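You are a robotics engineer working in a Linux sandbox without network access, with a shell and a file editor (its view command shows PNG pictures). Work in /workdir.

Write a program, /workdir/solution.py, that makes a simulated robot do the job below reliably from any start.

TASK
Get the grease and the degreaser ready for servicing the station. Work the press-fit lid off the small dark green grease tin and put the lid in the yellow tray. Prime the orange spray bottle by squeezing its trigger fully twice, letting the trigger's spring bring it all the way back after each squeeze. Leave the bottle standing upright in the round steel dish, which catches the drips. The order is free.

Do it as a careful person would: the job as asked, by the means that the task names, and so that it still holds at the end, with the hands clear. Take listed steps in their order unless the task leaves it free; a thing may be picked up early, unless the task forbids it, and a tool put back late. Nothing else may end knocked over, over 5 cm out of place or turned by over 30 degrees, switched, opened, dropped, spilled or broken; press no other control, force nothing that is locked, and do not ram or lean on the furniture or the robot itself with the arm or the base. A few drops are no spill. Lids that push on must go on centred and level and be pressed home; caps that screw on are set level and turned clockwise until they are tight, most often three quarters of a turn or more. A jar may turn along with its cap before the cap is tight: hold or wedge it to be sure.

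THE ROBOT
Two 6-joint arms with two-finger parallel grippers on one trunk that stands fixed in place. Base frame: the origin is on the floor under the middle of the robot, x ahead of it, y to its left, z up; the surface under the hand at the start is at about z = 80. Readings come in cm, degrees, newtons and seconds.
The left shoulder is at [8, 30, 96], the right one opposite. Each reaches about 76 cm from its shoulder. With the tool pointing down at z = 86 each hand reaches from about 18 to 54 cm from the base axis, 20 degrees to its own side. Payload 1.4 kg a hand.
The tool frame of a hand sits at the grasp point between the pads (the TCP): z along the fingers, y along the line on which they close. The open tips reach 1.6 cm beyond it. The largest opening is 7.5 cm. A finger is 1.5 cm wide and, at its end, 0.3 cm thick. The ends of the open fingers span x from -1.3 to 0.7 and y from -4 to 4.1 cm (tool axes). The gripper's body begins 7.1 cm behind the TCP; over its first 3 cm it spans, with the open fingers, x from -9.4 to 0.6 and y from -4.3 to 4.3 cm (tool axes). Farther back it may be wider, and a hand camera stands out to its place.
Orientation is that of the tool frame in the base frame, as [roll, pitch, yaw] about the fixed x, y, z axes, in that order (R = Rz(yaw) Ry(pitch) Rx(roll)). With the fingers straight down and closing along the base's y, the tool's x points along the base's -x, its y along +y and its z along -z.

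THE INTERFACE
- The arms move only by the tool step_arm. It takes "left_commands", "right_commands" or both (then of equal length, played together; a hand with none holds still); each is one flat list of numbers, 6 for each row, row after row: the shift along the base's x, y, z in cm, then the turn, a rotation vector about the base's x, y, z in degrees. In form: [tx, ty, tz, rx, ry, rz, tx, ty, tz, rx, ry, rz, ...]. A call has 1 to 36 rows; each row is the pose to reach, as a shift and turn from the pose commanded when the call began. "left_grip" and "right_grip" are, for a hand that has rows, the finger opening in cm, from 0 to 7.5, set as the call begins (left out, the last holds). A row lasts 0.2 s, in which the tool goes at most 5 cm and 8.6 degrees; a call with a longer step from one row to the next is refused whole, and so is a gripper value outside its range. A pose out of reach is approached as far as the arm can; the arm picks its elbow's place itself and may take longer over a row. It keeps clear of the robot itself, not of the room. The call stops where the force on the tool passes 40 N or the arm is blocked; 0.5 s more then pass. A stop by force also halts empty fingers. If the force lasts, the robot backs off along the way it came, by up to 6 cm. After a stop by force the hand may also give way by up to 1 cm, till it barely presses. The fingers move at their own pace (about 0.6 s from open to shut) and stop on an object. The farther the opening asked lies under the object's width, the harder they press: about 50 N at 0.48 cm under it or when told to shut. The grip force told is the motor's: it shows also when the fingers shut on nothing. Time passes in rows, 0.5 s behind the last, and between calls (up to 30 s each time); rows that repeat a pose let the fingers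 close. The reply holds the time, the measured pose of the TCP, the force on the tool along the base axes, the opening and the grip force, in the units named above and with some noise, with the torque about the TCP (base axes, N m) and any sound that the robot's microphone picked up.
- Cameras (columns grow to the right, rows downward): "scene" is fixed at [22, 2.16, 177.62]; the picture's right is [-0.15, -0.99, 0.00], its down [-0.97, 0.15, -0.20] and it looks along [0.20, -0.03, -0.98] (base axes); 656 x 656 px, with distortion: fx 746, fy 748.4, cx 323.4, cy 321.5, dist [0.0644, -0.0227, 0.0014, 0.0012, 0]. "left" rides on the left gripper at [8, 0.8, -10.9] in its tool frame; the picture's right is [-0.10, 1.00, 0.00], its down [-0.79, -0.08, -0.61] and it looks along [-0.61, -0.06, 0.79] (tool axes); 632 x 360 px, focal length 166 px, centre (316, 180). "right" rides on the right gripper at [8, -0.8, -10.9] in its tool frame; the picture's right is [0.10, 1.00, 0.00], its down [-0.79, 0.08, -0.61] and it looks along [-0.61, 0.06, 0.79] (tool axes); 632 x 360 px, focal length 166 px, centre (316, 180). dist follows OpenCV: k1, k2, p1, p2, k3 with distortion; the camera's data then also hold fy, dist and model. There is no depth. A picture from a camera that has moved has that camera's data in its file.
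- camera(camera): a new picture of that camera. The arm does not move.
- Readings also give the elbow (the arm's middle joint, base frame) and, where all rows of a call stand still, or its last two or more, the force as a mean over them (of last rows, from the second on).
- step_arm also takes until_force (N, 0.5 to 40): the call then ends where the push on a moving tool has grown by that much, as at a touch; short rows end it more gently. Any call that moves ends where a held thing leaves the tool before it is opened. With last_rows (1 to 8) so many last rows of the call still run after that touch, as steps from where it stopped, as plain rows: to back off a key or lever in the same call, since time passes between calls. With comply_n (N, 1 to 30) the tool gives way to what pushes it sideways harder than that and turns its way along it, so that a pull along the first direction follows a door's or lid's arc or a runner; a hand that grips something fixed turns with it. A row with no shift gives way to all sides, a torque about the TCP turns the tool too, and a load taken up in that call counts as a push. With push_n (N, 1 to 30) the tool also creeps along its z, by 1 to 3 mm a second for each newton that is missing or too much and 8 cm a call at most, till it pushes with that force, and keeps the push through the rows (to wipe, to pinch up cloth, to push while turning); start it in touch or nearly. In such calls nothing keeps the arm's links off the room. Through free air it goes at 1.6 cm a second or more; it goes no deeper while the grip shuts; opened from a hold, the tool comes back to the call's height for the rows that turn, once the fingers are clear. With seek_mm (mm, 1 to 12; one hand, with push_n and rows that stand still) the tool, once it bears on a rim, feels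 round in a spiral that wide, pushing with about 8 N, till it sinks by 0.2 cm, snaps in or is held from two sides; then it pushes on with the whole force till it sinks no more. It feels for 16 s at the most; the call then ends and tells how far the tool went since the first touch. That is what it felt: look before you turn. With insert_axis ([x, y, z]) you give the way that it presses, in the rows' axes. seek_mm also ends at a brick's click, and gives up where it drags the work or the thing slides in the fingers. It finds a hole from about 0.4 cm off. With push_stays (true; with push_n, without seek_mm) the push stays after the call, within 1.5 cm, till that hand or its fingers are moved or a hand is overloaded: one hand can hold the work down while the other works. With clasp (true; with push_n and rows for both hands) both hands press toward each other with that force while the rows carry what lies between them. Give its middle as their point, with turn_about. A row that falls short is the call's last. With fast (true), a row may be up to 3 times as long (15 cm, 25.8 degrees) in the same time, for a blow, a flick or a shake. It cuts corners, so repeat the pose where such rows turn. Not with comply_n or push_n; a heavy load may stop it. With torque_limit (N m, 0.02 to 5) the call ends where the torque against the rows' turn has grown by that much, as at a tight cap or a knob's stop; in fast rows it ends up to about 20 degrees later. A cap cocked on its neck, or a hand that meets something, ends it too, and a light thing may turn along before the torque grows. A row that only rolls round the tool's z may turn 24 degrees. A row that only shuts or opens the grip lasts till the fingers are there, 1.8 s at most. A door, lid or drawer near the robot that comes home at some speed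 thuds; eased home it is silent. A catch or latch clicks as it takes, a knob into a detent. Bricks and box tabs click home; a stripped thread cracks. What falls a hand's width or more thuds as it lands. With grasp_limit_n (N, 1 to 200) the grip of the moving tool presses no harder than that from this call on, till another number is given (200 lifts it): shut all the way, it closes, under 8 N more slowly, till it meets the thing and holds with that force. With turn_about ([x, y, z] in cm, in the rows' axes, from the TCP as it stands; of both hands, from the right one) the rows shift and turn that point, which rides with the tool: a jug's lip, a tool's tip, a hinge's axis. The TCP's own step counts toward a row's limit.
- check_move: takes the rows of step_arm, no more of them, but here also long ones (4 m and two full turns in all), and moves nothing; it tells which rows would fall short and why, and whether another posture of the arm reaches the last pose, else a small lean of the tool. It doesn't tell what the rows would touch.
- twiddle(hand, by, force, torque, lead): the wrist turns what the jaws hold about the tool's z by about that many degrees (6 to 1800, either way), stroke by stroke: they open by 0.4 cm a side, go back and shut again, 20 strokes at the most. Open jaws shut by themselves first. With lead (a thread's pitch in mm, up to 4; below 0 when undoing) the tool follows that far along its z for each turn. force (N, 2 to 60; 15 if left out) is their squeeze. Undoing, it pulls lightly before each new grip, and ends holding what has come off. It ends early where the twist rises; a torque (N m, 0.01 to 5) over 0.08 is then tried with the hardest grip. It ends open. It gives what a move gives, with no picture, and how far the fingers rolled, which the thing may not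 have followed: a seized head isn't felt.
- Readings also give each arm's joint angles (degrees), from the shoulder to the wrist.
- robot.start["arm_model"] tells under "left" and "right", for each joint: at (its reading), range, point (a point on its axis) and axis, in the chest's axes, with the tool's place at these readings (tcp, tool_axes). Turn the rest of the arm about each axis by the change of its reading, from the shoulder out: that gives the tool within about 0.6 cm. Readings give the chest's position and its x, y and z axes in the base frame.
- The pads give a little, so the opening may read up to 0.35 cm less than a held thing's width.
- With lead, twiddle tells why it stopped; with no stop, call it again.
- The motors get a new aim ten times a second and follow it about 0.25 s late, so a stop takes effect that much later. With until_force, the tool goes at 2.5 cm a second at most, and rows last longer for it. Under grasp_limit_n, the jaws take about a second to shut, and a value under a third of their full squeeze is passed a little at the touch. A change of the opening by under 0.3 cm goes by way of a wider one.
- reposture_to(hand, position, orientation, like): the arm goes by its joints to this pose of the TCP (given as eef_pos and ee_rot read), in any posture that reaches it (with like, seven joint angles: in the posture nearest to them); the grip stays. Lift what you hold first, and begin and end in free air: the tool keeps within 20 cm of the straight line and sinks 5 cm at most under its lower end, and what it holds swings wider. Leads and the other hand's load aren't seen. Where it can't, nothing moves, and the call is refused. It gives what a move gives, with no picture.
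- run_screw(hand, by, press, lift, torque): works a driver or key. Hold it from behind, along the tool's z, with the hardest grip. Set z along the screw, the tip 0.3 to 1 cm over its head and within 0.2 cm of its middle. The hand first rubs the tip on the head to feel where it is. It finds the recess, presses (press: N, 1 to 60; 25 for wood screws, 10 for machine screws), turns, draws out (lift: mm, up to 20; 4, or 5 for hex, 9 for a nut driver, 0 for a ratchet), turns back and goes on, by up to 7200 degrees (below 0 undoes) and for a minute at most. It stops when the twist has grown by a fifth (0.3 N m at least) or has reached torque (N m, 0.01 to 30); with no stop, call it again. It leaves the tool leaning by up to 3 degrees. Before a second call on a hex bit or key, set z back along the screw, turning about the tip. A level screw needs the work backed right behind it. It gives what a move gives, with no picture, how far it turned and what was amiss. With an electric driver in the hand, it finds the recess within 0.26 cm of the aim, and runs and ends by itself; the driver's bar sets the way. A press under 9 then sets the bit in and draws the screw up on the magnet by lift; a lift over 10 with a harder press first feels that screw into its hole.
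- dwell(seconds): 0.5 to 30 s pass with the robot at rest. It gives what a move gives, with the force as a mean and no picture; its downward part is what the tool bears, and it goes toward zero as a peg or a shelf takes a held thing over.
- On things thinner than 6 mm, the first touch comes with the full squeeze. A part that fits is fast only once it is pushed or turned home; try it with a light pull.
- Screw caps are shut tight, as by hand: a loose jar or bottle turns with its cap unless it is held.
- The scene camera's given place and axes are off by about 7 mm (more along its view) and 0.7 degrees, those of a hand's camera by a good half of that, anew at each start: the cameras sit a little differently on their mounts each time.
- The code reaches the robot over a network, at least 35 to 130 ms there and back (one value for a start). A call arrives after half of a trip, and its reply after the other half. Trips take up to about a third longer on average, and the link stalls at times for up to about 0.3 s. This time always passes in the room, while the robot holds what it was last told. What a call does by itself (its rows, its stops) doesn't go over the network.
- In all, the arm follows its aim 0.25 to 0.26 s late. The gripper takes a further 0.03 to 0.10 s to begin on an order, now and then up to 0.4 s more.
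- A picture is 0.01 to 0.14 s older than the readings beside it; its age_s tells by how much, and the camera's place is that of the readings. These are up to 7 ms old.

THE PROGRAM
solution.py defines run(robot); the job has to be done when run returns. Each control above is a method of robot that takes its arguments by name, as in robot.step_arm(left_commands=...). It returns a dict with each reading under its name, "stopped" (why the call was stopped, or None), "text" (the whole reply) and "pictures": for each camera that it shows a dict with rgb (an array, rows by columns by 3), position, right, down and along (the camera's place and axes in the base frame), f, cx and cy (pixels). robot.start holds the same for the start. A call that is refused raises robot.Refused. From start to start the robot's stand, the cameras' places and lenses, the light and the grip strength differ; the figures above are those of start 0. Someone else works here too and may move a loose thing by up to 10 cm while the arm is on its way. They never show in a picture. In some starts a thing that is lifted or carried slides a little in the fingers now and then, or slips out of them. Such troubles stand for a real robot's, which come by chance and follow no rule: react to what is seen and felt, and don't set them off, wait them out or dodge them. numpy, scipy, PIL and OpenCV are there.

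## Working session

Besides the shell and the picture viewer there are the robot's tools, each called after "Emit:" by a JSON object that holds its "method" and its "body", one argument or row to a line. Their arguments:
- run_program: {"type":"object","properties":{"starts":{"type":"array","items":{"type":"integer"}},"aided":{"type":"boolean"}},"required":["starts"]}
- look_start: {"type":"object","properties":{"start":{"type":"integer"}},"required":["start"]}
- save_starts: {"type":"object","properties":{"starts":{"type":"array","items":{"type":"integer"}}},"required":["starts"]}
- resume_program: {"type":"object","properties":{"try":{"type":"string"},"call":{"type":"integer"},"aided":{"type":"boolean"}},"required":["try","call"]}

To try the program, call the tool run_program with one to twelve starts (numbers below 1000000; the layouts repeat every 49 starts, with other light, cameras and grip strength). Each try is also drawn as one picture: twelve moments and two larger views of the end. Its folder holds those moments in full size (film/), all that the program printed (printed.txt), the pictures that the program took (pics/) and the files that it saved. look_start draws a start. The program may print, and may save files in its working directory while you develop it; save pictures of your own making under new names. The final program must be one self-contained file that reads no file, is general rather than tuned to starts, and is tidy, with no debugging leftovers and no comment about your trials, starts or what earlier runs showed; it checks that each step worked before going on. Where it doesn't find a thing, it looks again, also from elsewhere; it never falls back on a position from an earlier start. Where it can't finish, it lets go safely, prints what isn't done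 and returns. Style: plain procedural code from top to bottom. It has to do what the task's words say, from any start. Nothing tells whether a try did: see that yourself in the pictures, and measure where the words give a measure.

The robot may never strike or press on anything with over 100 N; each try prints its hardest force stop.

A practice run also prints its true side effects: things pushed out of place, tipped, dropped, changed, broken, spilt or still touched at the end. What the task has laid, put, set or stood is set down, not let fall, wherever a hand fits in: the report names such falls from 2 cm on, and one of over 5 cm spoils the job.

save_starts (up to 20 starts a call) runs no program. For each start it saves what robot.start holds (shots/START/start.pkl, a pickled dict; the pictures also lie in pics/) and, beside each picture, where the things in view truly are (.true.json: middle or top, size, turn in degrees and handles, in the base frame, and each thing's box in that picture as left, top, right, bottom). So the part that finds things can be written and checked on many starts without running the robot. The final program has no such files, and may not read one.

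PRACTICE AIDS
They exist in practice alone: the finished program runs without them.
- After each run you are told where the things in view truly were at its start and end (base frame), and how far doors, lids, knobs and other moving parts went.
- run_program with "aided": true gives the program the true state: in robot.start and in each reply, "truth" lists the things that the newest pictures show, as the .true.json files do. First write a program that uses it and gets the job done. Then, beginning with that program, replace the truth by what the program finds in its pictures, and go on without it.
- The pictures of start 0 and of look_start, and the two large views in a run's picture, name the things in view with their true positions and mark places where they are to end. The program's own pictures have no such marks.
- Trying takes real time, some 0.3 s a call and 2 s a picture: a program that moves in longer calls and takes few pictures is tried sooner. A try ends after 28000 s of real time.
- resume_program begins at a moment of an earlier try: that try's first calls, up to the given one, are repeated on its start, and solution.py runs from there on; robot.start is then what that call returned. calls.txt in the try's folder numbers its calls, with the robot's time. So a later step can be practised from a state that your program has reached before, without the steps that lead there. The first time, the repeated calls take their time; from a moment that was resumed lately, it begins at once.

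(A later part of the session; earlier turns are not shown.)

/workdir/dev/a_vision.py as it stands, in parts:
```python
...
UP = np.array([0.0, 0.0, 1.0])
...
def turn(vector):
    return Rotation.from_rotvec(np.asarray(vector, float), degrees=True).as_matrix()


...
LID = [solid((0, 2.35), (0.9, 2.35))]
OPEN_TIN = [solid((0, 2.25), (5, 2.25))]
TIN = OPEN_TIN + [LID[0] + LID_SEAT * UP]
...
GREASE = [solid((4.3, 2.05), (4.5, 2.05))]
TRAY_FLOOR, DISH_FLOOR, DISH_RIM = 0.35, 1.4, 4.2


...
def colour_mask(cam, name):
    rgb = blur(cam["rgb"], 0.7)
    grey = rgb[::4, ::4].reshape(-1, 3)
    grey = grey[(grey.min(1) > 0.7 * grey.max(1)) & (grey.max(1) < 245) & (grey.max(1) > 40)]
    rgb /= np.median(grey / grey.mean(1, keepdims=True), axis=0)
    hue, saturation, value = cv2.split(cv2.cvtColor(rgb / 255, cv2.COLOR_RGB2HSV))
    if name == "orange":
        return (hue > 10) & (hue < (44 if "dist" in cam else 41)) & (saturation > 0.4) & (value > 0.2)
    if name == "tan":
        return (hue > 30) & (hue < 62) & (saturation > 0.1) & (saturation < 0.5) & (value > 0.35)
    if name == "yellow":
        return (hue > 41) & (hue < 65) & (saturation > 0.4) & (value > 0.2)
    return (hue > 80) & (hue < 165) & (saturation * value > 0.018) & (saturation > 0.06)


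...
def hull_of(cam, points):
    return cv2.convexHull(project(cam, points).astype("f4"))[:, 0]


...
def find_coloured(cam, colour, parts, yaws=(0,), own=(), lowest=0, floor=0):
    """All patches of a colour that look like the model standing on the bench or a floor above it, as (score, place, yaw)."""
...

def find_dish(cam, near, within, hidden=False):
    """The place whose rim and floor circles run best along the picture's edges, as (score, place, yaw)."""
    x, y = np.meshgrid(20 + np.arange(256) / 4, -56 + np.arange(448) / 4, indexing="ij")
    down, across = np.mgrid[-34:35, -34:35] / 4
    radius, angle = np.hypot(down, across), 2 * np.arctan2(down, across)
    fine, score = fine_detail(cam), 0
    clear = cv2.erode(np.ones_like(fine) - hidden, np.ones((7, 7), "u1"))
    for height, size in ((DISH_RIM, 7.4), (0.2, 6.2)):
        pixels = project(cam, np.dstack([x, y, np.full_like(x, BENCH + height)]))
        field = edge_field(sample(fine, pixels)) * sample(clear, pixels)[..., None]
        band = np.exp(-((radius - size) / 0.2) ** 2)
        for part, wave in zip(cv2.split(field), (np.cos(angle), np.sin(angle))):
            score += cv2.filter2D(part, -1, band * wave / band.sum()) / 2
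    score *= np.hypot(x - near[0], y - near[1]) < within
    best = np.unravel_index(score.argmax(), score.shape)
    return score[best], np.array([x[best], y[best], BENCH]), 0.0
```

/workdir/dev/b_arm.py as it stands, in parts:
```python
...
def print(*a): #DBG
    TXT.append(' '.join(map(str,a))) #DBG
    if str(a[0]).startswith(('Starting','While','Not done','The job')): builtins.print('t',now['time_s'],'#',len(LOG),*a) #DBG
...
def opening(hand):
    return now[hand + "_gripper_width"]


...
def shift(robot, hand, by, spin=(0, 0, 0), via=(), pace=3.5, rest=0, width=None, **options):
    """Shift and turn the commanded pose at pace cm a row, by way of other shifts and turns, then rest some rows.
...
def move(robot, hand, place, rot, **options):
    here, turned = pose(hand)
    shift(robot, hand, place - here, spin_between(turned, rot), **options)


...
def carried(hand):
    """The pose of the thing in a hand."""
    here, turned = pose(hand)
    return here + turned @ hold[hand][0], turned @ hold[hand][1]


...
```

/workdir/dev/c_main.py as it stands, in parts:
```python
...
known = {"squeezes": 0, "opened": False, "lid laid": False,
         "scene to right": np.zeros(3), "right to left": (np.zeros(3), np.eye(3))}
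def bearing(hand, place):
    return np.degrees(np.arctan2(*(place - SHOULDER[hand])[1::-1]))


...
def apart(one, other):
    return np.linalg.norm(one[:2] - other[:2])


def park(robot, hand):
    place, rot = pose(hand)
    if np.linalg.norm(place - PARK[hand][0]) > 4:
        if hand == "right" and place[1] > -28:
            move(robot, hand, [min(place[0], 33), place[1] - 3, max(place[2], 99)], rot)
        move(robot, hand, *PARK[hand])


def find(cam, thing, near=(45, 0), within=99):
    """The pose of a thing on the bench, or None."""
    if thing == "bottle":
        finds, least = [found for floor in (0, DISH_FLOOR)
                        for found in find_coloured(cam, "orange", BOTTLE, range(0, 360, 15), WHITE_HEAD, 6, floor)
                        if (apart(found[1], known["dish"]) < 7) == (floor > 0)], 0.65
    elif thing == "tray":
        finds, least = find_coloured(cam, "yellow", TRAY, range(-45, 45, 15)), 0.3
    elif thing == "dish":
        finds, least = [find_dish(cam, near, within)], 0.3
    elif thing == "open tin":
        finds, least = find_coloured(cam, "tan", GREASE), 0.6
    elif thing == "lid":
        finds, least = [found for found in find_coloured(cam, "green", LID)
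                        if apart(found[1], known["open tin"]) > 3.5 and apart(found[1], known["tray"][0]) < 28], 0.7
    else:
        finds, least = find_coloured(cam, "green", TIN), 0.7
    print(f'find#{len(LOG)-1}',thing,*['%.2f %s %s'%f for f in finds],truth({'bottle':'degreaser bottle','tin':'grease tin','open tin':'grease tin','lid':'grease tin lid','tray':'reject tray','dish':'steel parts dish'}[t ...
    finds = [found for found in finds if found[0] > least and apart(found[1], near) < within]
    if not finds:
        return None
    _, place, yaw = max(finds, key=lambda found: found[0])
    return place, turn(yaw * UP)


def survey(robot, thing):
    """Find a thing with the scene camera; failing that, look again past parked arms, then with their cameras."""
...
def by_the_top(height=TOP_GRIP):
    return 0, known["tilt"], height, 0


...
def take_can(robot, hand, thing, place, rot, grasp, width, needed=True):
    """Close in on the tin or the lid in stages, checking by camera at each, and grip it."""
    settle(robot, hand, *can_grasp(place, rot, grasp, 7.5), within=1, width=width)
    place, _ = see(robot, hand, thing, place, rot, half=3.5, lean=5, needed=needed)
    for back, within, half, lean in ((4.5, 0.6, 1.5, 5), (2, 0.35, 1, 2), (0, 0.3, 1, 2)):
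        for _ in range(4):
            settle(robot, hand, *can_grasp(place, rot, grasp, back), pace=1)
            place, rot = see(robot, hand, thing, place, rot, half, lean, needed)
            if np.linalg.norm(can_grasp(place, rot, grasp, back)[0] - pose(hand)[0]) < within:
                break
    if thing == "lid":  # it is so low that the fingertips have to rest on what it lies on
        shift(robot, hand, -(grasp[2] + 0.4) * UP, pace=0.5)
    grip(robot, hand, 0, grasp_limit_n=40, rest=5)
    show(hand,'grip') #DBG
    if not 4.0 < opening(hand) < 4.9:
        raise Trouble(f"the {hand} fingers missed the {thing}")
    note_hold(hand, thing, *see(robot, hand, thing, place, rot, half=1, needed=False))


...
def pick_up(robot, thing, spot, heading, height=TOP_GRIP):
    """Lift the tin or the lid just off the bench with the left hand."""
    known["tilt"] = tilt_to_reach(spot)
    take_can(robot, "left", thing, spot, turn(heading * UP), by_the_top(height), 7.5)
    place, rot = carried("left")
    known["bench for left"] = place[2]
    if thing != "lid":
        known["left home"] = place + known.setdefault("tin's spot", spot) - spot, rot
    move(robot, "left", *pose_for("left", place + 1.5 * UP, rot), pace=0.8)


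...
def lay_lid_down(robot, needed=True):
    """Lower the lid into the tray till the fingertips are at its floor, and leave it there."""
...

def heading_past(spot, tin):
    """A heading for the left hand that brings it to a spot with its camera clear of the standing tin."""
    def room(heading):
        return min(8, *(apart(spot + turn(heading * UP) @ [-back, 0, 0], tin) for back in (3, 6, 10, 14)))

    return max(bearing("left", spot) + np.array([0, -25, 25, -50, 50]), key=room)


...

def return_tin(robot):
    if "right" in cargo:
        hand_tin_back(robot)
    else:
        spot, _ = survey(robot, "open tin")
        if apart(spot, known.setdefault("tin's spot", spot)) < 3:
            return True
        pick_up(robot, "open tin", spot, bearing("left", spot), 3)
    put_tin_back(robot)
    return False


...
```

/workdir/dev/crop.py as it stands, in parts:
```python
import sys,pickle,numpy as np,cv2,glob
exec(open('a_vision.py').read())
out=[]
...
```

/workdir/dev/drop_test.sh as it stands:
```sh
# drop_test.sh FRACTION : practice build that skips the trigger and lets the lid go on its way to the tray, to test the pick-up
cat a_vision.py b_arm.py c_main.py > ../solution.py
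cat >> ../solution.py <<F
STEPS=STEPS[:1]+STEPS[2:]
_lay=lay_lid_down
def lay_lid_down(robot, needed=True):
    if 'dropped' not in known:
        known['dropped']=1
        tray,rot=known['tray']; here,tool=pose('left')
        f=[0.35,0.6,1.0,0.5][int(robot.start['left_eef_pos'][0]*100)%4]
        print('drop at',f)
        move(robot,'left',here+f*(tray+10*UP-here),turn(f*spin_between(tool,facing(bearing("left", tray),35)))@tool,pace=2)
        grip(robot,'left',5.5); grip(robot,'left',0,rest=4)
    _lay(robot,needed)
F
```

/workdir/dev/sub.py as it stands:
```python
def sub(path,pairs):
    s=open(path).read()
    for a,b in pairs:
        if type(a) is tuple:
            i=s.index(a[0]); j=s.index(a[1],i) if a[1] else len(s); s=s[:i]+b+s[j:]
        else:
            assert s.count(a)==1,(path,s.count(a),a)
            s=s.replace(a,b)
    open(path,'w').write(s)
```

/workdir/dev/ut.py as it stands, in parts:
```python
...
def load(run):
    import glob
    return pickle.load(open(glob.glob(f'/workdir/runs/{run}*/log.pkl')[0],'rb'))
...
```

View /workdir/z.png

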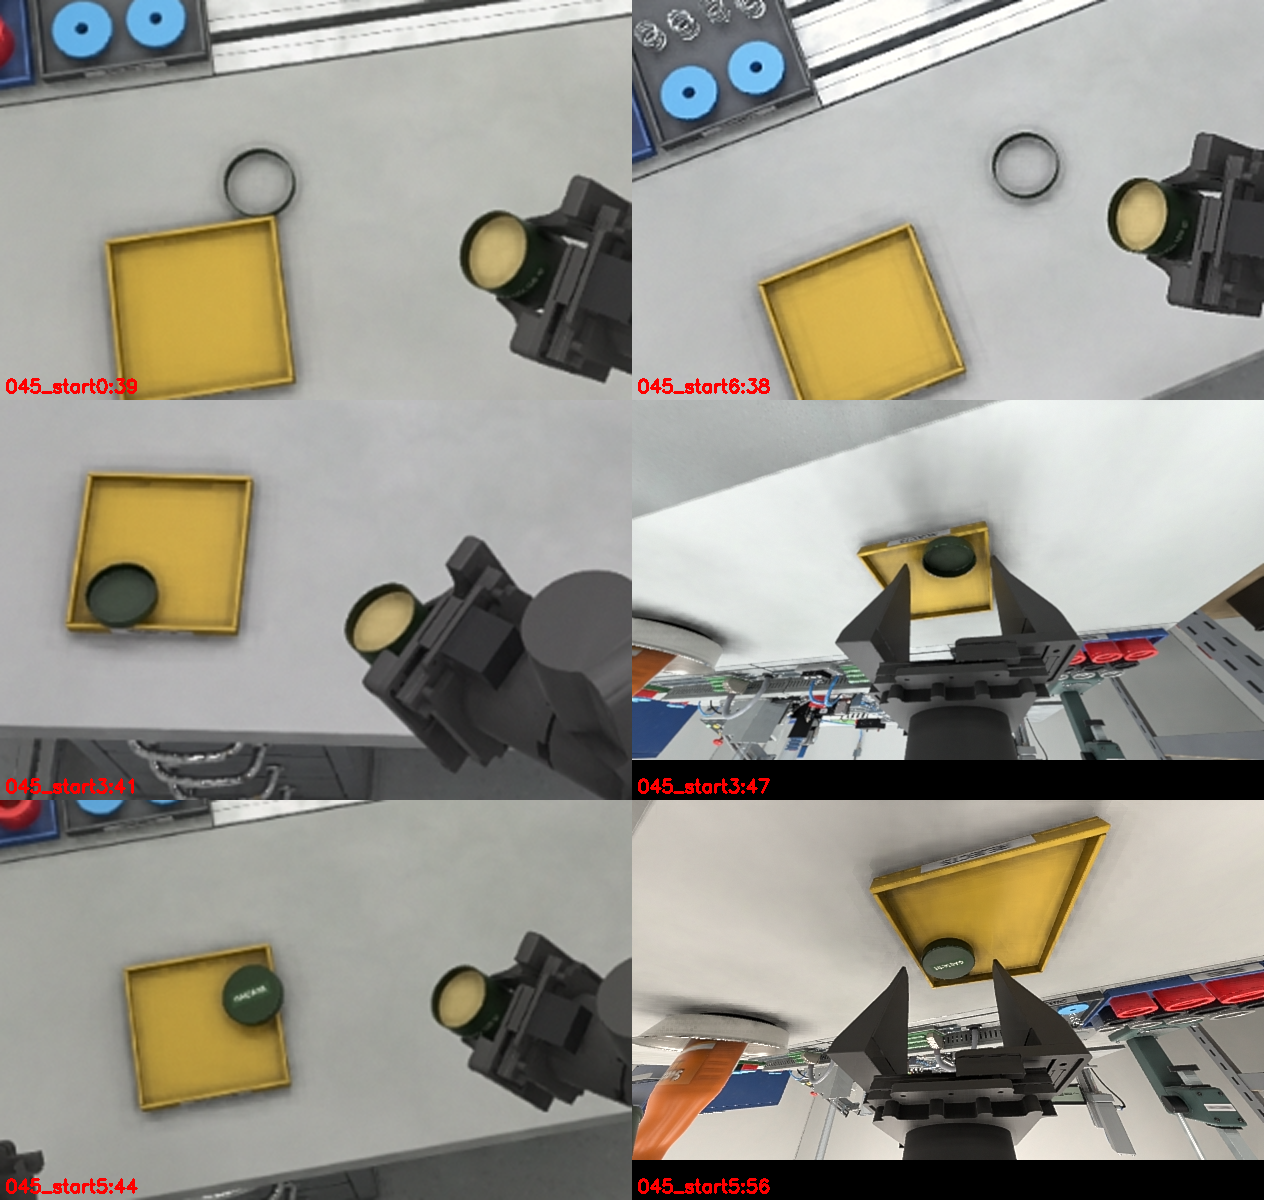

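```bash
cd /workdir/dev; cat > ed.py <<'E'
from sub import sub
sub('a_vision.py',[
('''def find_dish(cam, near, within, hidden=False):
    """The place whose rim and floor circles run best along the picture's edges, as (score, place, yaw)."""
''','''def find_round(cam, circles, near, within, hidden=False):
    """The place on the bench where these circles run best along the picture's edges, as (score, place, yaw)."""
'''),
('''    for height, size in ((DISH_RIM, 7.4), (0.2, 6.2)):''','''    for height, size in circles:'''),
('''TRAY_FLOOR, DISH_FLOOR, DISH_RIM = 0.35, 1.4, 4.2
''','''TRAY_FLOOR, TRAY_WALL, DISH_FLOOR = 0.35, 5.5, 1.4

# Round things as two circles, each with its height and radius.
DISH_RINGS = (4.2, 7.4), (0.2, 6.2)
LID_RINGS = (0.9, 2.3), (0.3, 2.3)
'''),
])
s=open('c_main.py').read().replace('find_dish(cam, ','find_round(cam, DISH_RINGS, ')
open('c_main.py','w').write(s)
E
python ed.py; cat > t_lid.py <<'E'
import sys,pickle,glob,re
exec(open('a_vision.py').read())
for d in sorted(glob.glob('/workdir/runs/04[345]_start*')):
    L=pickle.load(open(d+'/log.pkl','rb')); seen=set(); tray=None
    for l in open(d+'/dbg.txt'):
        m=re.match(r'find#\d+ tray \S+ \[\s*(\S+)\s+(\S+)',l)
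        if m: tray=np.array([float(m[1]),float(m[2]),80])
        m=re.match(r'find#(\d+) lid (.*)',l)
        if not m: continue
        name,cam,st,rgb=L[int(m[1])]; cam=dict(cam,rgb=rgb)
        key=(name,m[2][-30:]) if '045' in d else name
        if key in seen: continue
        seen.add(key)
        tin=find_coloured(cam,'tan',GREASE); tin=[t for t in tin if t[0]>.5]
        hid=np.zeros(rgb.shape[:2],'u1')
        for t in tin: cv2.fillConvexPoly(hid,hull_of(cam,1.15*OPEN_TIN[0]+t[1]).astype(int),1)
        a=find_round(cam,LID_RINGS,tray-[0,7,0],18,hid>0)
        cv2.fillConvexPoly(hid,hull_of(cam,1.3*LID[0]+a[1]).astype(int),1)
        b=find_round(cam,LID_RINGS,tray-[0,7,0],18,hid>0)
        print(d[-12:],m[1],name,len(tin),'%.2f'%a[0],a[1][:2],'next %.2f'%b[0],b[1][:2],'|',m[2][:24],m[2][-36:] if '045' in d else '')
E
python t_lid.py; grep -h "^grip l" ../runs/04[0-4]*/dbg.txt | grep -o " w [0-9.]*" | sort -k2 -n | tail -3
```

```text
043_start108 70 scene 1 0.90 [52.75 27.75] next 0.27 [56. 25.] | 0.99 [52.84 27.81 80.  ] 
043_start109 66 scene 1 0.91 [53.25 24.5 ] next 0.32 [55.75 27.5 ] | 0.97 [53.18 24.61 80.  ] 
043_start110 75 scene 1 0.91 [46.75 23.75] next 0.31 [49.   26.75] | 0.99 [46.92 23.85 80.  ] 
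043_start111 67 scene 1 0.89 [50.  18.5] next 0.30 [52.75 15.25] | 0.99 [50.11 18.56 80.  ] 
043_start112 72 scene 1 0.87 [47.25 18.5 ] next 0.30 [49.75 15.  ] | 1.00 [47.16 18.55 80.  ] 
043_start113 68 scene 1 0.92 [55.75 23.75] next 0.33 [58.25 26.5 ] | 0.97 [55.83 23.89 80.  ] 
043_start114 68 scene 1 0.87 [53.25 29.25] next 0.29 [55. 32.] | 1.00 [53.18 29.37 80.  ] 
043_start115 76 scene 1 0.89 [52.   21.75] next 0.31 [53.75 25.  ] | 0.99 [52.02 21.68 80.  ] 
043_start116 112 scene 1 0.87 [47.25 23.5 ] next 0.30 [49.75 20.25] | 1.00 [47.16 23.62 80.  ] 
043_start117 71 scene 1 0.90 [50.75 17.25] next 0.36 [37.25 14.  ] | 0.99 [50.71 17.31 80.  ] 
044_start116 76 scene 1 0.88 [47.5 23. ] next 0.31 [49.75 20.25] | 0.99 [47.64 23.13 80.  ] 
044_start118 61 scene 1 0.91 [47.  17.5] next 0.30 [49.75 14.5 ] | 0.99 [47.09 17.58 80.  ] 
044_start119 68 scene 1 0.90 [56.25 23.75] next 0.32 [58.5 27. ] | 0.96 [56.24 23.7  80.  ] 
044_start120 64 scene 1 0.91 [51.25 26.75] next 0.36 [36.75 21.75] | 0.91 [51.22 26.82 80.  ] 
044_start121 70 scene 1 0.91 [49.25 22.75] next 0.29 [46.75 25.  ] | 0.97 [49.33 22.83 80.  ] 
044_start122 64 scene 1 0.88 [46. 24.] next 0.33 [40.25 32.5 ] | 0.98 [46.05 23.94 80.  ] 
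044_start123 66 scene 1 0.89 [51.5 17. ] next 0.29 [54.  20.5] | 0.98 [51.5  17.12 80.  ] 
044_start124 71 scene 1 0.91 [45.25 18.75] next 0.30 [47.25 15.25] | 0.99 [45.27 18.8  80.  ] 
044_start125 70 scene 1 0.90 [56.75 22.5 ] next 0.37 [40.75 11.5 ] | 0.97 [56.83 22.43 80.  ] 
044_start126 66 scene 1 0.91 [49.75 26.5 ] next 0.30 [52.75 30.  ] | 0.94 [49.77 26.6  80.  ] 
s/045_start0 39 scene 1 0.85 [54.   16.75] next 0.31 [48.5  24.75] | [[54.1, 18.2, 80.5], -51 [[54.1, 18.2, 80.5], -51.0, 180]
s/045_start0 41 left 1 0.77 [52.75 21.5 ] next 0.34 [30.75 25.25] | 0.54 [56.51 -1.76 80.  ] ] 0 [[54.1, 18.2, 80.5], -51.0, 180]
s/045_start0 93 right 0 0.77 [45.75 28.25] next 0.72 [49.5  17.75] | [[54.1, 18.2, 80.5], -51 [[54.1, 18.2, 80.5], -51.0, 180]
s/045_start1 43 scene 1 0.81 [52.   15.25] next 0.41 [41.75 -2.5 ] | 0.99 [52.08 14.96 80.  ]  ] 0 [[51.3, 14.7, 81.2], -73.0, 12]
s/045_start1 54 scene 1 0.90 [52.   18.75] next 0.41 [41.75 -3.  ] | 0.99 [51.91 18.75 80.  ]   ] 0 [[51.2, 18.5, 80.8], -70.0, 0]
s/045_start2 45 scene 1 0.81 [46.75 15.  ] next 0.29 [48.  21.5] | 1.00 [46.79 14.77 80.  ]  ] 0 [[47.4, 14.6, 81.2], -71.0, 12]
s/045_start2 56 scene 1 0.91 [45.   18.25] next 0.30 [48.25 15.  ] | 0.99 [45.06 18.28 80.  ]   ] 0 [[45.8, 18.0, 80.8], -74.0, 0]
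s/045_start3 41 scene 1 0.83 [52.25 26.  ] next 0.45 [49.5  2. ] | 0.73 [51.89 25.95 80.  ]  0 [[52.6, 25.1, 81.2], -144.0, 168]
s/045_start3 54 scene 1 0.83 [53.5  24.25] next 0.44 [49.   1.5] | 0.64 [53.51 24.49 80.  ]  0 [[54.2, 23.6, 81.2], -148.0, 168]
s/045_start3 56 left 3 0.37 [53.5  -3.75] next 0.34 [41.25 24.5 ] | 0.41 [57.37 24.5  80.  ]  0 [[54.2, 23.6, 81.2], -148.0, 168]
s/045_start3 89 right 1 0.47 [53.5  27.25] next 0.37 [39.25 10.  ] | [[54.2, 23.6, 81.2], -14 [[54.2, 23.6, 81.2], -148.0, 168]
s/045_start5 44 scene 1 0.86 [53.25 18.  ] next 0.30 [37.   19.25] | 0.98 [53.24 17.65 80.  ]  ] 0 [[52.6, 19.2, 81.3], -83.0, 14]
s/045_start5 52 scene 1 0.82 [53.25 14.75] next 0.40 [46.25 -5.25] | 0.96 [53.1  14.74 80.  ]   ] 0 [[52.7, 16.2, 80.8], -95.0, 0]
s/045_start5 63 scene 1 0.86 [51.75 17.25] next 0.38 [42.75 -2.5 ] | 0.97 [51.67 17.27 80.  ]   ] 0 [[51.2, 18.7, 80.8], -92.0, 0]
s/045_start6 38 scene 1 0.90 [52.25  7.  ] next 0.28 [42.75 24.5 ] | [[52.6, 8.5, 80.5], 149. [[52.6, 8.5, 80.5], 149.0, 180]
s/045_start6 40 left 1 0.40 [52.5  8. ] next 0.30 [30.75 21.75] | [[52.6, 8.5, 80.5], 149. [[52.6, 8.5, 80.5], 149.0, 180]
s/045_start6 75 scene 1 0.57 [53.5   6.75] next 0.27 [42.75 24.5 ] | 0.48 [53.33  7.02 80.  ]  ] 0 [[53.3, 8.3, 80.5], 148.0, 180]
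s/045_start6 77 left 1 0.35 [28.75 20.5 ] next 0.29 [53.75 22.75] | [[53.3, 8.3, 80.5], 148. [[53.3, 8.3, 80.5], 148.0, 180]
s/045_start6 78 right 1 0.29 [31.25  5.5 ] next 0.28 [49.5 28.5] | [[53.3, 8.3, 80.5], 148. [[53.3, 8.3, 80.5], 148.0, 180]
```

```bash
cd /workdir/dev; sed -i 's/tray-\[0,7,0\],18/tray,28/g' t_lid.py; python t_lid.py | grep scene | cut -c1-75 | sort -k8 | awk '{print}' | grep -o "next [0-9.]* \[.*\]" | sort -k2 -n | tail -8; grep -h "^grip  *l" ../runs/04[0-4]*/dbg.txt | grep -o " w [0-9.]*" | sort -k2 -n | tail -3;  grep -h "^grip  *r" ../runs/04[0-4]*/dbg.txt | grep -o " w [0-9.]*" | sort -k2 -n | tail -3
```

```text
next 0.89 [66.5 24. ]
next 0.89 [70.75 24.25]
next 0.89 [72.25 24.  ]
next 0.89 [72.75 23.75]
next 0.89 [74.   30.25]
next 0.89 [76.   24.75]
next 0.90 [67.5  23.25]
next 0.90 [73.5  33.25]
 w 4.63
 w 4.63
 w 4.63
 w 4.39
 w 4.39
 w 4.4
```

```bash
cd /workdir/dev; cat > ed.py <<'E'
from sub import sub
sub('a_vision.py',[
('''    return (hue > 80) & (hue < 165)''','''    if name == "blue":
        return (hue > 190) & (hue < 250) & (saturation > 0.3) & (value > 0.3)
    return (hue > 80) & (hue < 165)'''),
])
E
python ed.py; sed -i "s/hid=np.zeros(rgb.shape\[:2\],'u1')/hid=colour_mask(cam,'blue').astype('u1')/" t_lid.py; python t_lid.py | grep scene > /tmp/o.txt; grep -o "next [0-9.]* \[.*\] |" /tmp/o.txt | sort -k2 -n | tail -6; awk '{print $5}' /tmp/o.txt | sort -n | head -4
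```

```text
next 0.44 [77. 37.] |
next 0.45 [49.5  2. ] |
next 0.45 [67.75 36.75] |
next 0.45 [81.5  16.25] |
next 0.50 [76.75 38.  ] |
next 0.50 [77.75 21.25] |
0.57
0.81
0.81
0.82
```

```bash
cd /workdir/dev; cat > ed.py <<'E'
from sub import sub
sub('c_main.py',[
(('''        finds, least = [found for found in find_coloured(cam, "green", LID)''','''    else:
        finds, least = find_coloured(cam, "green", TIN)'''),
'''        finds, least = [find_round(cam, LID_RINGS, known["tray"][0], 25, not_the_lid(cam))], 0.6
'''),
('''    elif thing == "lid":
''','''    elif thing == "lid":  # by its round edge, because upside down it shows hardly any green
'''),
('''def find(cam, thing, near=(45, 0), within=99):
''','''def not_the_lid(cam):
    """A mask of the other round things of the lid's size: the blue end caps and the open tin."""
    place, rot = known["open tin"]
    mask = colour_mask(cam, "blue").astype("u1")
    return cv2.fillConvexPoly(mask, hull_of(cam, 1.15 * OPEN_TIN[0] @ rot.T + place).astype("i4"), 1) > 0


def find(cam, thing):
'''),
('''find_round(cam, DISH_RINGS, near, within)]''','''find_round(cam, DISH_RINGS, (45, 0), 99)]'''),
(''' if found[0] > least and apart(found[1], near) < within]''',''' if found[0] > least]'''),
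('4.0 < opening(hand) < 4.9','4.0 < opening(hand) < 4.75'),
(('def heading_past','def return_tin'),'''def from_tray_middle(place):
    tray, rot = known["tray"]
    return np.abs((place - tray) @ rot)[:2].max()


def room_at_lid(spot, heading):
    """Below zero where the left hand, so headed, would bring its camera near the tin or a finger onto the tray's wall."""
    ahead, aside, _ = turn(heading * UP).T
    from_tin = [apart(spot - back * ahead, known["open tin"][0]) - 7 for back in (3, 6, 10, 14)]
    from_wall = [abs(from_tray_middle(spot + side * aside) - TRAY_WALL) - 0.7 for side in (-3.3, -2.5, 2.5, 3.3)]
    return min(0, *from_tin, *from_wall)


def put_lid_in_tray(robot):
    """Check that the lid was laid in the tray; where it has fallen, pick it up and lay it there."""
    if "right" in cargo:
        place, rot = known["meeting"]
        move(robot, "right", place - 12 * rot[:, 2] + 2 * UP, rot, pace=1)
        place, rot = carried("right")
        known["open tin"] = place - known["scene to right"], rot
    else:
        known["open tin"] = survey(robot, "open tin")
    known["tray"] = survey(robot, "tray")
    spot, _ = survey(robot, "lid")
    headings = bearing("left", spot) + np.array([0, -15, 15, -30, 30, -45, 45, -60, 60])
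    heading = max(headings, key=lambda heading: room_at_lid(spot, heading))
    print('lid room',spot,heading-headings[0],room_at_lid(spot,heading),from_tray_middle(spot)) #DBG
    if from_tray_middle(spot) < 3.3 and (known["lid laid"] or room_at_lid(spot, heading) < 0):
        return True
    pick_up(robot, "lid", spot, heading, 1.3)
    shift(robot, "left", 5 * UP, pace=1.5)
    lay_lid_down(robot)
    park(robot, "left")
    return False


'''),
('''by_the_top(height), 7.5)''','''by_the_top(height), 6 if thing == "lid" else 7.5)'''),
])
E
python ed.py; sh drop_test.sh
```

```text
(no output)
```

Emit:
{"method": "run_program", "body": {
  "starts": [0,3,5,6,7,8],
  "aided": true
}}

```text
start 0: the program ran to its end; ended at 231 s after 214 calls; force stops 0; side effects: none; picture: runs/046_start0/film.png
truly, at the start (base frame, cm): grease tin middle [48.2, 9.0, 82.5], turned -90.0 degrees; degreaser bottle trigger middle [45.2, -1.1, 98.0], turned to -0.0 degrees (shut 0.0, open 20.0); degreaser bottle middle [45.2, -4.2, 91.2], turned -90.0 degrees; parts dish top [48.0, -21.0, 81.4], turned -90.0 degrees; reject tray middle [46.0, 23.0, 80.6], turned -90.0 degrees; steel parts dish middle [48.0, -21.0, 82.1], turned -90.0 degrees; grease tin lid middle [48.2, 9.0, 84.8], turned -90.0 degrees; spare end cap middle [66.5, 28.7, 80.7], turned -90.0 degrees; wide-bore cylinder body middle [66.6, 35.5, 81.5], turned 82.0 degrees; spare end cap middle [66.5, 23.7, 80.7], turned -90.0 degrees; wide-bore cylinder body middle [66.4, 40.4, 81.5], turned -136.0 degrees; upper coils middle [71.5, 29.9, 81.7], slid to 0.0 (shut 0.0, open 0.8); upper coils middle [71.5, 27.5, 81.7], slid to 0.0 (shut 0.0, open 0.8); coil spring middle [71.5, 29.9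, 80.9], turned 153.0 degrees; coil spring middle [71.5, 27.5, 80.9], turned -12.0 degrees; upper coils middle [71.2, 22.5, 81.7], slid to 0.0 (shut 0.0, open 0.8)
truly, at the end (base frame, cm): grease tin middle [48.5, 9.0, 82.5], turned -90.0 degrees; degreaser bottle trigger middle [47.9, -18.3, 99.4], turned to -0.0 degrees (shut 0.0, open 20.0); degreaser bottle middle [48.1, -21.4, 92.6], turned -88.0 degrees; grease tin lid middle [45.4, 23.8, 80.8], turned 62.0 degrees; reject tray middle [46.0, 23.0, 80.6], turned -90.0 degrees; steel parts dish middle [48.0, -21.0, 82.1], turned -90.0 degrees; wide-bore cylinder body middle [66.6, 35.5, 81.5], turned 82.0 degrees; wide-bore cylinder body middle [66.4, 40.4, 81.5], turned -136.0 degrees; spare end cap middle [66.5, 28.7, 80.7], turned -90.0 degrees; spare end cap middle [66.5, 23.7, 80.7], turned -90.0 degrees; narrow-bore cylinder body middle [71.6, 35.3, 81.5], turned -42.0 degrees; upper coils middle [71.5, 29.9, 81.7], slid to 0.0 (shut 0.0, open 0.8)
truly, parts that move: degreaser bottle trigger turns from 0 (shut) to 20 (open) degrees: -0 at the start, -0 to -0 on the way, -0 at the end; upper coils slides from 0 (shut) to 8 (open) mm: 0 at the start, 0 to 0 on the way, 0 at the end; spring feeder slide slides from 0 (shut) to 66 (open) mm: 0 at the start, 0 to 0 on the way, 0 at the end
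t 128.0 # 38 Starting a step anew: the lid slipped out of the left hand
t 227.0 # 68 The job is done.

start 3: the program ran to its end; ended at 259 s after 223 calls; force stops 0; side effects: none; picture: runs/046_start3/film.png
truly, at the start (base frame, cm): grease tin middle [58.2, 9.0, 82.5], turned -90.0 degrees; degreaser bottle trigger middle [55.2, -1.1, 98.0], turned to -0.0 degrees (shut 0.0, open 20.0); degreaser bottle middle [55.2, -4.2, 91.2], turned -90.0 degrees; parts dish top [58.0, -21.0, 81.4], turned -90.0 degrees; reject tray middle [56.0, 23.0, 80.6], turned -90.0 degrees; steel parts dish middle [58.0, -21.0, 82.1], turned -90.0 degrees; grease tin lid middle [58.2, 9.0, 84.8], turned -90.0 degrees; spare end cap middle [76.5, 28.7, 80.7], turned -90.0 degrees; wide-bore cylinder body middle [76.6, 35.5, 81.5], turned 82.0 degrees; spare end cap middle [76.5, 23.7, 80.7], turned -90.0 degrees; wide-bore cylinder body middle [76.4, 40.4, 81.5], turned -136.0 degrees; wide-bore cylinder body middle [76.5, 45.7, 81.5], turned 46.0 degrees; upper coils middle [81.5, 29.9, 81.7], slid to 0.0 (shut 0.0, open 0.8); upper coils middle [81.5, 27.5, 81.7], slid to 0.0 (shut 0.0, open 0.8); coil spring middle [81.5, 29.9, 80.9], turned 153.0 degrees; coil spring middle [81.5, 27.5, 80.9], turned -12.0 degrees
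truly, at the end (base frame, cm): grease tin middle [57.6, 9.1, 82.5], turned -92.0 degrees; degreaser bottle trigger middle [57.5, -17.0, 99.4], turned to -0.0 degrees (shut 0.0, open 20.0); degreaser bottle middle [57.6, -20.1, 92.6], turned -89.0 degrees; grease tin lid middle [56.2, 23.9, 80.8], turned -53.0 degrees; reject tray middle [56.2, 23.7, 80.6], turned -90.0 degrees; steel parts dish middle [58.0, -21.0, 82.1], turned -90.0 degrees
truly, parts that move: degreaser bottle trigger turns from 0 (shut) to 20 (open) degrees: -0 at the start, -0 to -0 on the way, -0 at the end; upper coils slides from 0 (shut) to 8 (open) mm: 0 at the start, 0 to 0 on the way, 0 at the end; spring feeder slide slides from 0 (shut) to 66 (open) mm: 0 at the start, 0 to 0 on the way, 0 at the end
t 143.1 # 41 Starting a step anew: the lid slipped out of the left hand
t 254.6 # 70 The job is done.

start 5: the program ran to its end; ended at 222 s after 202 calls; force stops 0; side effects: none; picture: runs/046_start5/film.png
truly, at the start (base frame, cm): grease tin middle [53.2, 9.0, 82.5], turned -90.0 degrees; degreaser bottle trigger middle [50.2, -1.1, 98.0], turned to -0.0 degrees (shut 0.0, open 20.0); degreaser bottle middle [50.2, -4.2, 91.2], turned -90.0 degrees; parts dish top [53.0, -21.0, 81.4], turned -90.0 degrees; reject tray middle [51.0, 23.0, 80.6], turned -90.0 degrees; steel parts dish middle [53.0, -21.0, 82.1], turned -90.0 degrees; grease tin lid middle [53.2, 9.0, 84.8], turned -90.0 degrees; spare end cap middle [71.5, 28.7, 80.7], turned -90.0 degrees; wide-bore cylinder body middle [71.6, 35.5, 81.5], turned 82.0 degrees; spare end cap middle [71.5, 23.7, 80.7], turned -90.0 degrees; wide-bore cylinder body middle [71.4, 40.4, 81.5], turned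 -136.0 degrees; wide-bore cylinder body middle [71.5, 45.7, 81.5], turned 46.0 degrees; upper coils middle [76.5, 29.9, 81.7], slid to 0.0 (shut 0.0, open 0.8); upper coils middle [76.5, 27.5, 81.7], slid to 0.0 (shut 0.0, open 0.8); coil spring middle [76.5, 29.9, 80.9], turned 153.0 degrees; coil spring middle [76.5, 27.5, 80.9], turned -12.0 degrees
truly, at the end (base frame, cm): grease tin middle [53.5, 8.9, 82.5], turned -91.0 degrees; degreaser bottle trigger middle [52.8, -18.3, 99.4], turned to -0.0 degrees (shut 0.0, open 20.0); degreaser bottle middle [52.8, -21.4, 92.6], turned -89.0 degrees; grease tin lid middle [51.2, 23.4, 80.8], turned 73.0 degrees; reject tray middle [51.2, 23.6, 80.6], turned -90.0 degrees; steel parts dish middle [53.0, -21.0, 82.1], turned -90.0 degrees; wide-bore cylinder body middle [71.6, 35.5, 81.5], turned 82.0 degrees; wide-bore cylinder body middle [71.4, 40.4, 81.5], turned -136.0 degrees; spare end cap middle [71.5, 28.7, 80.7], turned -90.0 degrees
truly, parts that move: degreaser bottle trigger turns from 0 (shut) to 20 (open) degrees: -0 at the start, -0 to -0 on the way, -0 at the end; upper coils slides from 0 (shut) to 8 (open) mm: 0 at the start, 0 to 0 on the way, 0 at the end; spring feeder slide slides from 0 (shut) to 66 (open) mm: 0 at the start, 0 to 0 on the way, 0 at the end
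t 126.3 # 36 Starting a step anew: the lid slipped out of the left hand
t 218.7 # 63 The job is done.

start 6: the program ran to its end; ended at 212 s after 202 calls; force stops 0; side effects: none; picture: runs/046_start6/film.png
truly, at the start (base frame, cm): grease tin middle [48.2, 9.0, 82.5], turned -90.0 degrees; degreaser bottle trigger middle [45.2, -1.1, 98.0], turned to -0.0 degrees (shut 0.0, open 20.0); degreaser bottle middle [45.2, -4.2, 91.2], turned -90.0 degrees; parts dish top [48.0, -21.0, 81.4], turned -90.0 degrees; reject tray middle [46.0, 23.0, 80.6], turned -90.0 degrees; steel parts dish middle [48.0, -21.0, 82.1], turned -90.0 degrees; grease tin lid middle [48.2, 9.0, 84.8], turned -90.0 degrees; spare end cap middle [66.5, 28.7, 80.7], turned -90.0 degrees; wide-bore cylinder body middle [66.6, 35.5, 81.5], turned 82.0 degrees; spare end cap middle [66.5, 23.7, 80.7], turned -90.0 degrees; wide-bore cylinder body middle [66.4, 40.4, 81.5], turned -136.0 degrees; upper coils middle [71.5, 29.9, 81.7], slid to 0.0 (shut 0.0, open 0.8); upper coils middle [71.5, 27.5, 81.7], slid to 0.0 (shut 0.0, open 0.8); coil spring middle [71.5, 29.9, 80.9], turned 153.0 degrees; coil spring middle [71.5, 27.5, 80.9], turned -12.0 degrees; upper coils middle [71.2, 22.5, 81.7], slid to 0.0 (shut 0.0, open 0.8)
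truly, at the end (base frame, cm): grease tin middle [48.3, 8.9, 82.5], turned -91.0 degrees; degreaser bottle trigger middle [47.6, -17.9, 99.4], turned to -0.0 degrees (shut 0.0, open 20.0); degreaser bottle middle [47.6, -21.0, 92.6], turned -89.0 degrees; reject tray middle [46.0, 23.0, 80.6], turned -90.0 degrees; steel parts dish middle [48.0, -21.0, 82.1], turned -90.0 degrees; grease tin lid middle [48.5, 20.3, 80.8], turned -53.0 degrees; wide-bore cylinder body middle [66.6, 35.5, 81.5], turned 82.0 degrees; wide-bore cylinder body middle [66.4, 40.4, 81.5], turned -136.0 degrees; spare end cap middle [66.5, 28.7, 80.7], turned -90.0 degrees; spare end cap middle [66.5, 23.7, 80.7], turned -90.0 degrees; narrow-bore cylinder body middle [71.6, 35.3, 81.5], turned -42.0 degrees; upper coils middle [71.5, 29.9, 81.7], slid to 0.0 (shut 0.0, open 0.8); upper coils middle [71.5, 27.5, 81.7], slid to 0.0 (shut 0.0, open 0.8); coil spring middle [71.5, 29.9, 80.9], turned 153.0 degrees; narrow-bore cylinder body middle [71.5, 40.6, 81.5], turned 164.0 degrees; coil spring middle [71.5, 27.5, 80.9], turned -12.0 degrees
truly, parts that move: degreaser bottle trigger turns from 0 (shut) to 20 (open) degrees: -0 at the start, -0 to -0 on the way, -0 at the end; upper coils slides from 0 (shut) to 8 (open) mm: 0 at the start, 0 to 0 on the way, 0 at the end; spring feeder slide slides from 0 (shut) to 66 (open) mm: 0 at the start, 0 to 0 on the way, 0 at the end
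t 146.8 # 40 Starting a step anew: the lid slipped out of the left hand
t 208.2 # 59 The job is done.

start 7: the program ran to its end; ended at 248 s after 217 calls; force stops 0; side effects: none; picture: runs/046_start7/film.png
truly, at the start (base frame, cm): grease tin middle [53.2, 4.0, 82.5], turned -90.0 degrees; degreaser bottle trigger middle [50.2, -6.1, 98.0], turned to -0.0 degrees (shut 0.0, open 20.0); degreaser bottle middle [50.2, -9.2, 91.2], turned -90.0 degrees; parts dish top [53.0, -26.0, 81.4], turned -90.0 degrees; steel parts dish middle [53.0, -26.0, 82.1], turned -90.0 degrees; reject tray middle [51.0, 18.0, 80.6], turned -90.0 degrees; grease tin lid middle [53.2, 4.0, 84.8], turned -90.0 degrees; wide-bore cylinder body middle [71.6, 30.5, 81.5], turned 82.0 degrees; wide-bore cylinder body middle [71.4, 35.4, 81.5], turned -136.0 degrees; spare end cap middle [71.5, 23.7, 80.7], turned -90.0 degrees; wide-bore cylinder body middle [71.5, 40.7, 81.5], turned 46.0 degrees; spare end cap middle [71.5, 18.7, 80.7], turned -90.0 degrees; wide-bore cylinder body middle [71.5, 45.3, 81.5], turned -99.0 degrees; narrow-bore cylinder body middle [76.6, 30.3, 81.5], turned -42.0 degrees; upper coils middle [76.5, 24.9, 81.7], slid to 0.0 (shut 0.0, open 0.8); coil spring middle [76.5, 24.9, 80.9], turned 153.0 degrees
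truly, at the end (base frame, cm): grease tin middle [53.4, 4.1, 82.5], turned -91.0 degrees; degreaser bottle trigger middle [53.2, -22.7, 99.4], turned to -0.0 degrees (shut 0.0, open 20.0); degreaser bottle middle [53.2, -25.8, 92.6], turned -90.0 degrees; steel parts dish middle [53.0, -26.0, 82.1], turned -90.0 degrees; grease tin lid middle [52.1, 18.6, 80.8], turned 112.0 degrees; reject tray middle [52.2, 18.5, 80.6], turned -90.0 degrees; wide-bore cylinder body middle [71.4, 35.4, 81.5], turned -136.0 degrees; wide-bore cylinder body middle [71.6, 30.5, 81.5], turned 82.0 degrees; wide-bore cylinder body middle [71.5, 40.7, 81.5], turned 46.0 degrees
truly, parts that move: degreaser bottle trigger turns from 0 (shut) to 20 (open) degrees: -0 at the start, -0 to -0 on the way, -0 at the end; upper coils slides from 0 (shut) to 8 (open) mm: 0 at the start, 0 to 0 on the way, 0 at the end; spring feeder slide slides from 0 (shut) to 66 (open) mm: 0 at the start, 0 to 0 on the way, 0 at the end
t 132.6 # 38 Starting a step anew: the lid slipped out of the left hand
t 243.7 # 67 The job is done.

start 8: the program ran to its end; ended at 269 s after 250 calls; force stops 1, the hardest at 40 N; side effects: none; picture: runs/046_start8/film.png
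truly, at the start (base frame, cm): grease tin middle [48.2, 4.0, 82.5], turned -90.0 degrees; degreaser bottle trigger middle [45.2, -6.1, 98.0], turned to -0.0 degrees (shut 0.0, open 20.0); degreaser bottle middle [45.2, -9.2, 91.2], turned -90.0 degrees; parts dish top [48.0, -26.0, 81.4], turned -90.0 degrees; steel parts dish middle [48.0, -26.0, 82.1], turned -90.0 degrees; reject tray middle [46.0, 18.0, 80.6], turned -90.0 degrees; wide-bore cylinder body middle [66.6, 30.5, 81.5], turned 82.0 degrees; grease tin lid middle [48.2, 4.0, 84.8], turned -90.0 degrees; wide-bore cylinder body middle [66.4, 35.4, 81.5], turned -136.0 degrees; spare end cap middle [66.5, 23.7, 80.7], turned -90.0 degrees; wide-bore cylinder body middle [66.5, 40.7, 81.5], turned 46.0 degrees; spare end cap middle [66.5, 18.7, 80.7], turned -90.0 degrees; wide-bore cylinder body middle [66.5, 45.3, 81.5], turned -99.0 degrees; narrow-bore cylinder body middle [71.6, 30.3, 81.5], turned -42.0 degrees; upper coils middle [71.5, 24.9, 81.7], slid to 0.0 (shut 0.0, open 0.8); narrow-bore cylinder body middle [71.5, 35.6, 81.5], turned 164.0 degrees
truly, at the end (base frame, cm): grease tin middle [48.2, 3.9, 82.5], turned -91.0 degrees; degreaser bottle trigger middle [47.9, -23.3, 99.4], turned to -0.0 degrees (shut 0.0, open 20.0); degreaser bottle middle [47.9, -26.3, 92.6], turned -89.0 degrees; steel parts dish middle [48.0, -26.0, 82.1], turned -90.0 degrees; grease tin lid middle [48.8, 16.5, 80.8], turned -112.0 degrees; reject tray middle [48.9, 16.6, 80.6], turned -90.0 degrees; wide-bore cylinder body middle [66.4, 35.4, 81.5], turned -136.0 degrees; wide-bore cylinder body middle [66.6, 30.5, 81.5], turned 82.0 degrees; spare end cap middle [66.5, 23.7, 80.7], turned -90.0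 degrees; spare end cap middle [66.5, 18.7, 80.7], turned -90.0 degrees; narrow-bore cylinder body middle [71.5, 35.6, 81.5], turned 164.0 degrees; narrow-bore cylinder body middle [71.6, 30.3, 81.5], turned -42.0 degrees; narrow-bore cylinder body middle [71.7, 40.5, 81.5], turned -116.0 degrees
truly, parts that move: degreaser bottle trigger turns from 0 (shut) to 20 (open) degrees: -0 at the start, -0 to -0 on the way, -0 at the end; upper coils slides from 0 (shut) to 8 (open) mm: 0 at the start, 0 to 0 on the way, 0 at the end; spring feeder slide slides from 0 (shut) to 66 (open) mm: 0 at the start, 0 to 0 on the way, 0 at the end
t 133.5 # 38 Starting a step anew: the lid slipped out of the left hand
t 153.6 # 43 Starting a step anew: the left camera did not find the lid where it was expected
t 158.8 # 44 While letting go: stopped in row 1 (left hand): the force on the tool passed its limit at 40 N (the readings are from after the stop); the commanded pose is now the measured one
t 264.9 # 74 The job is done.
```

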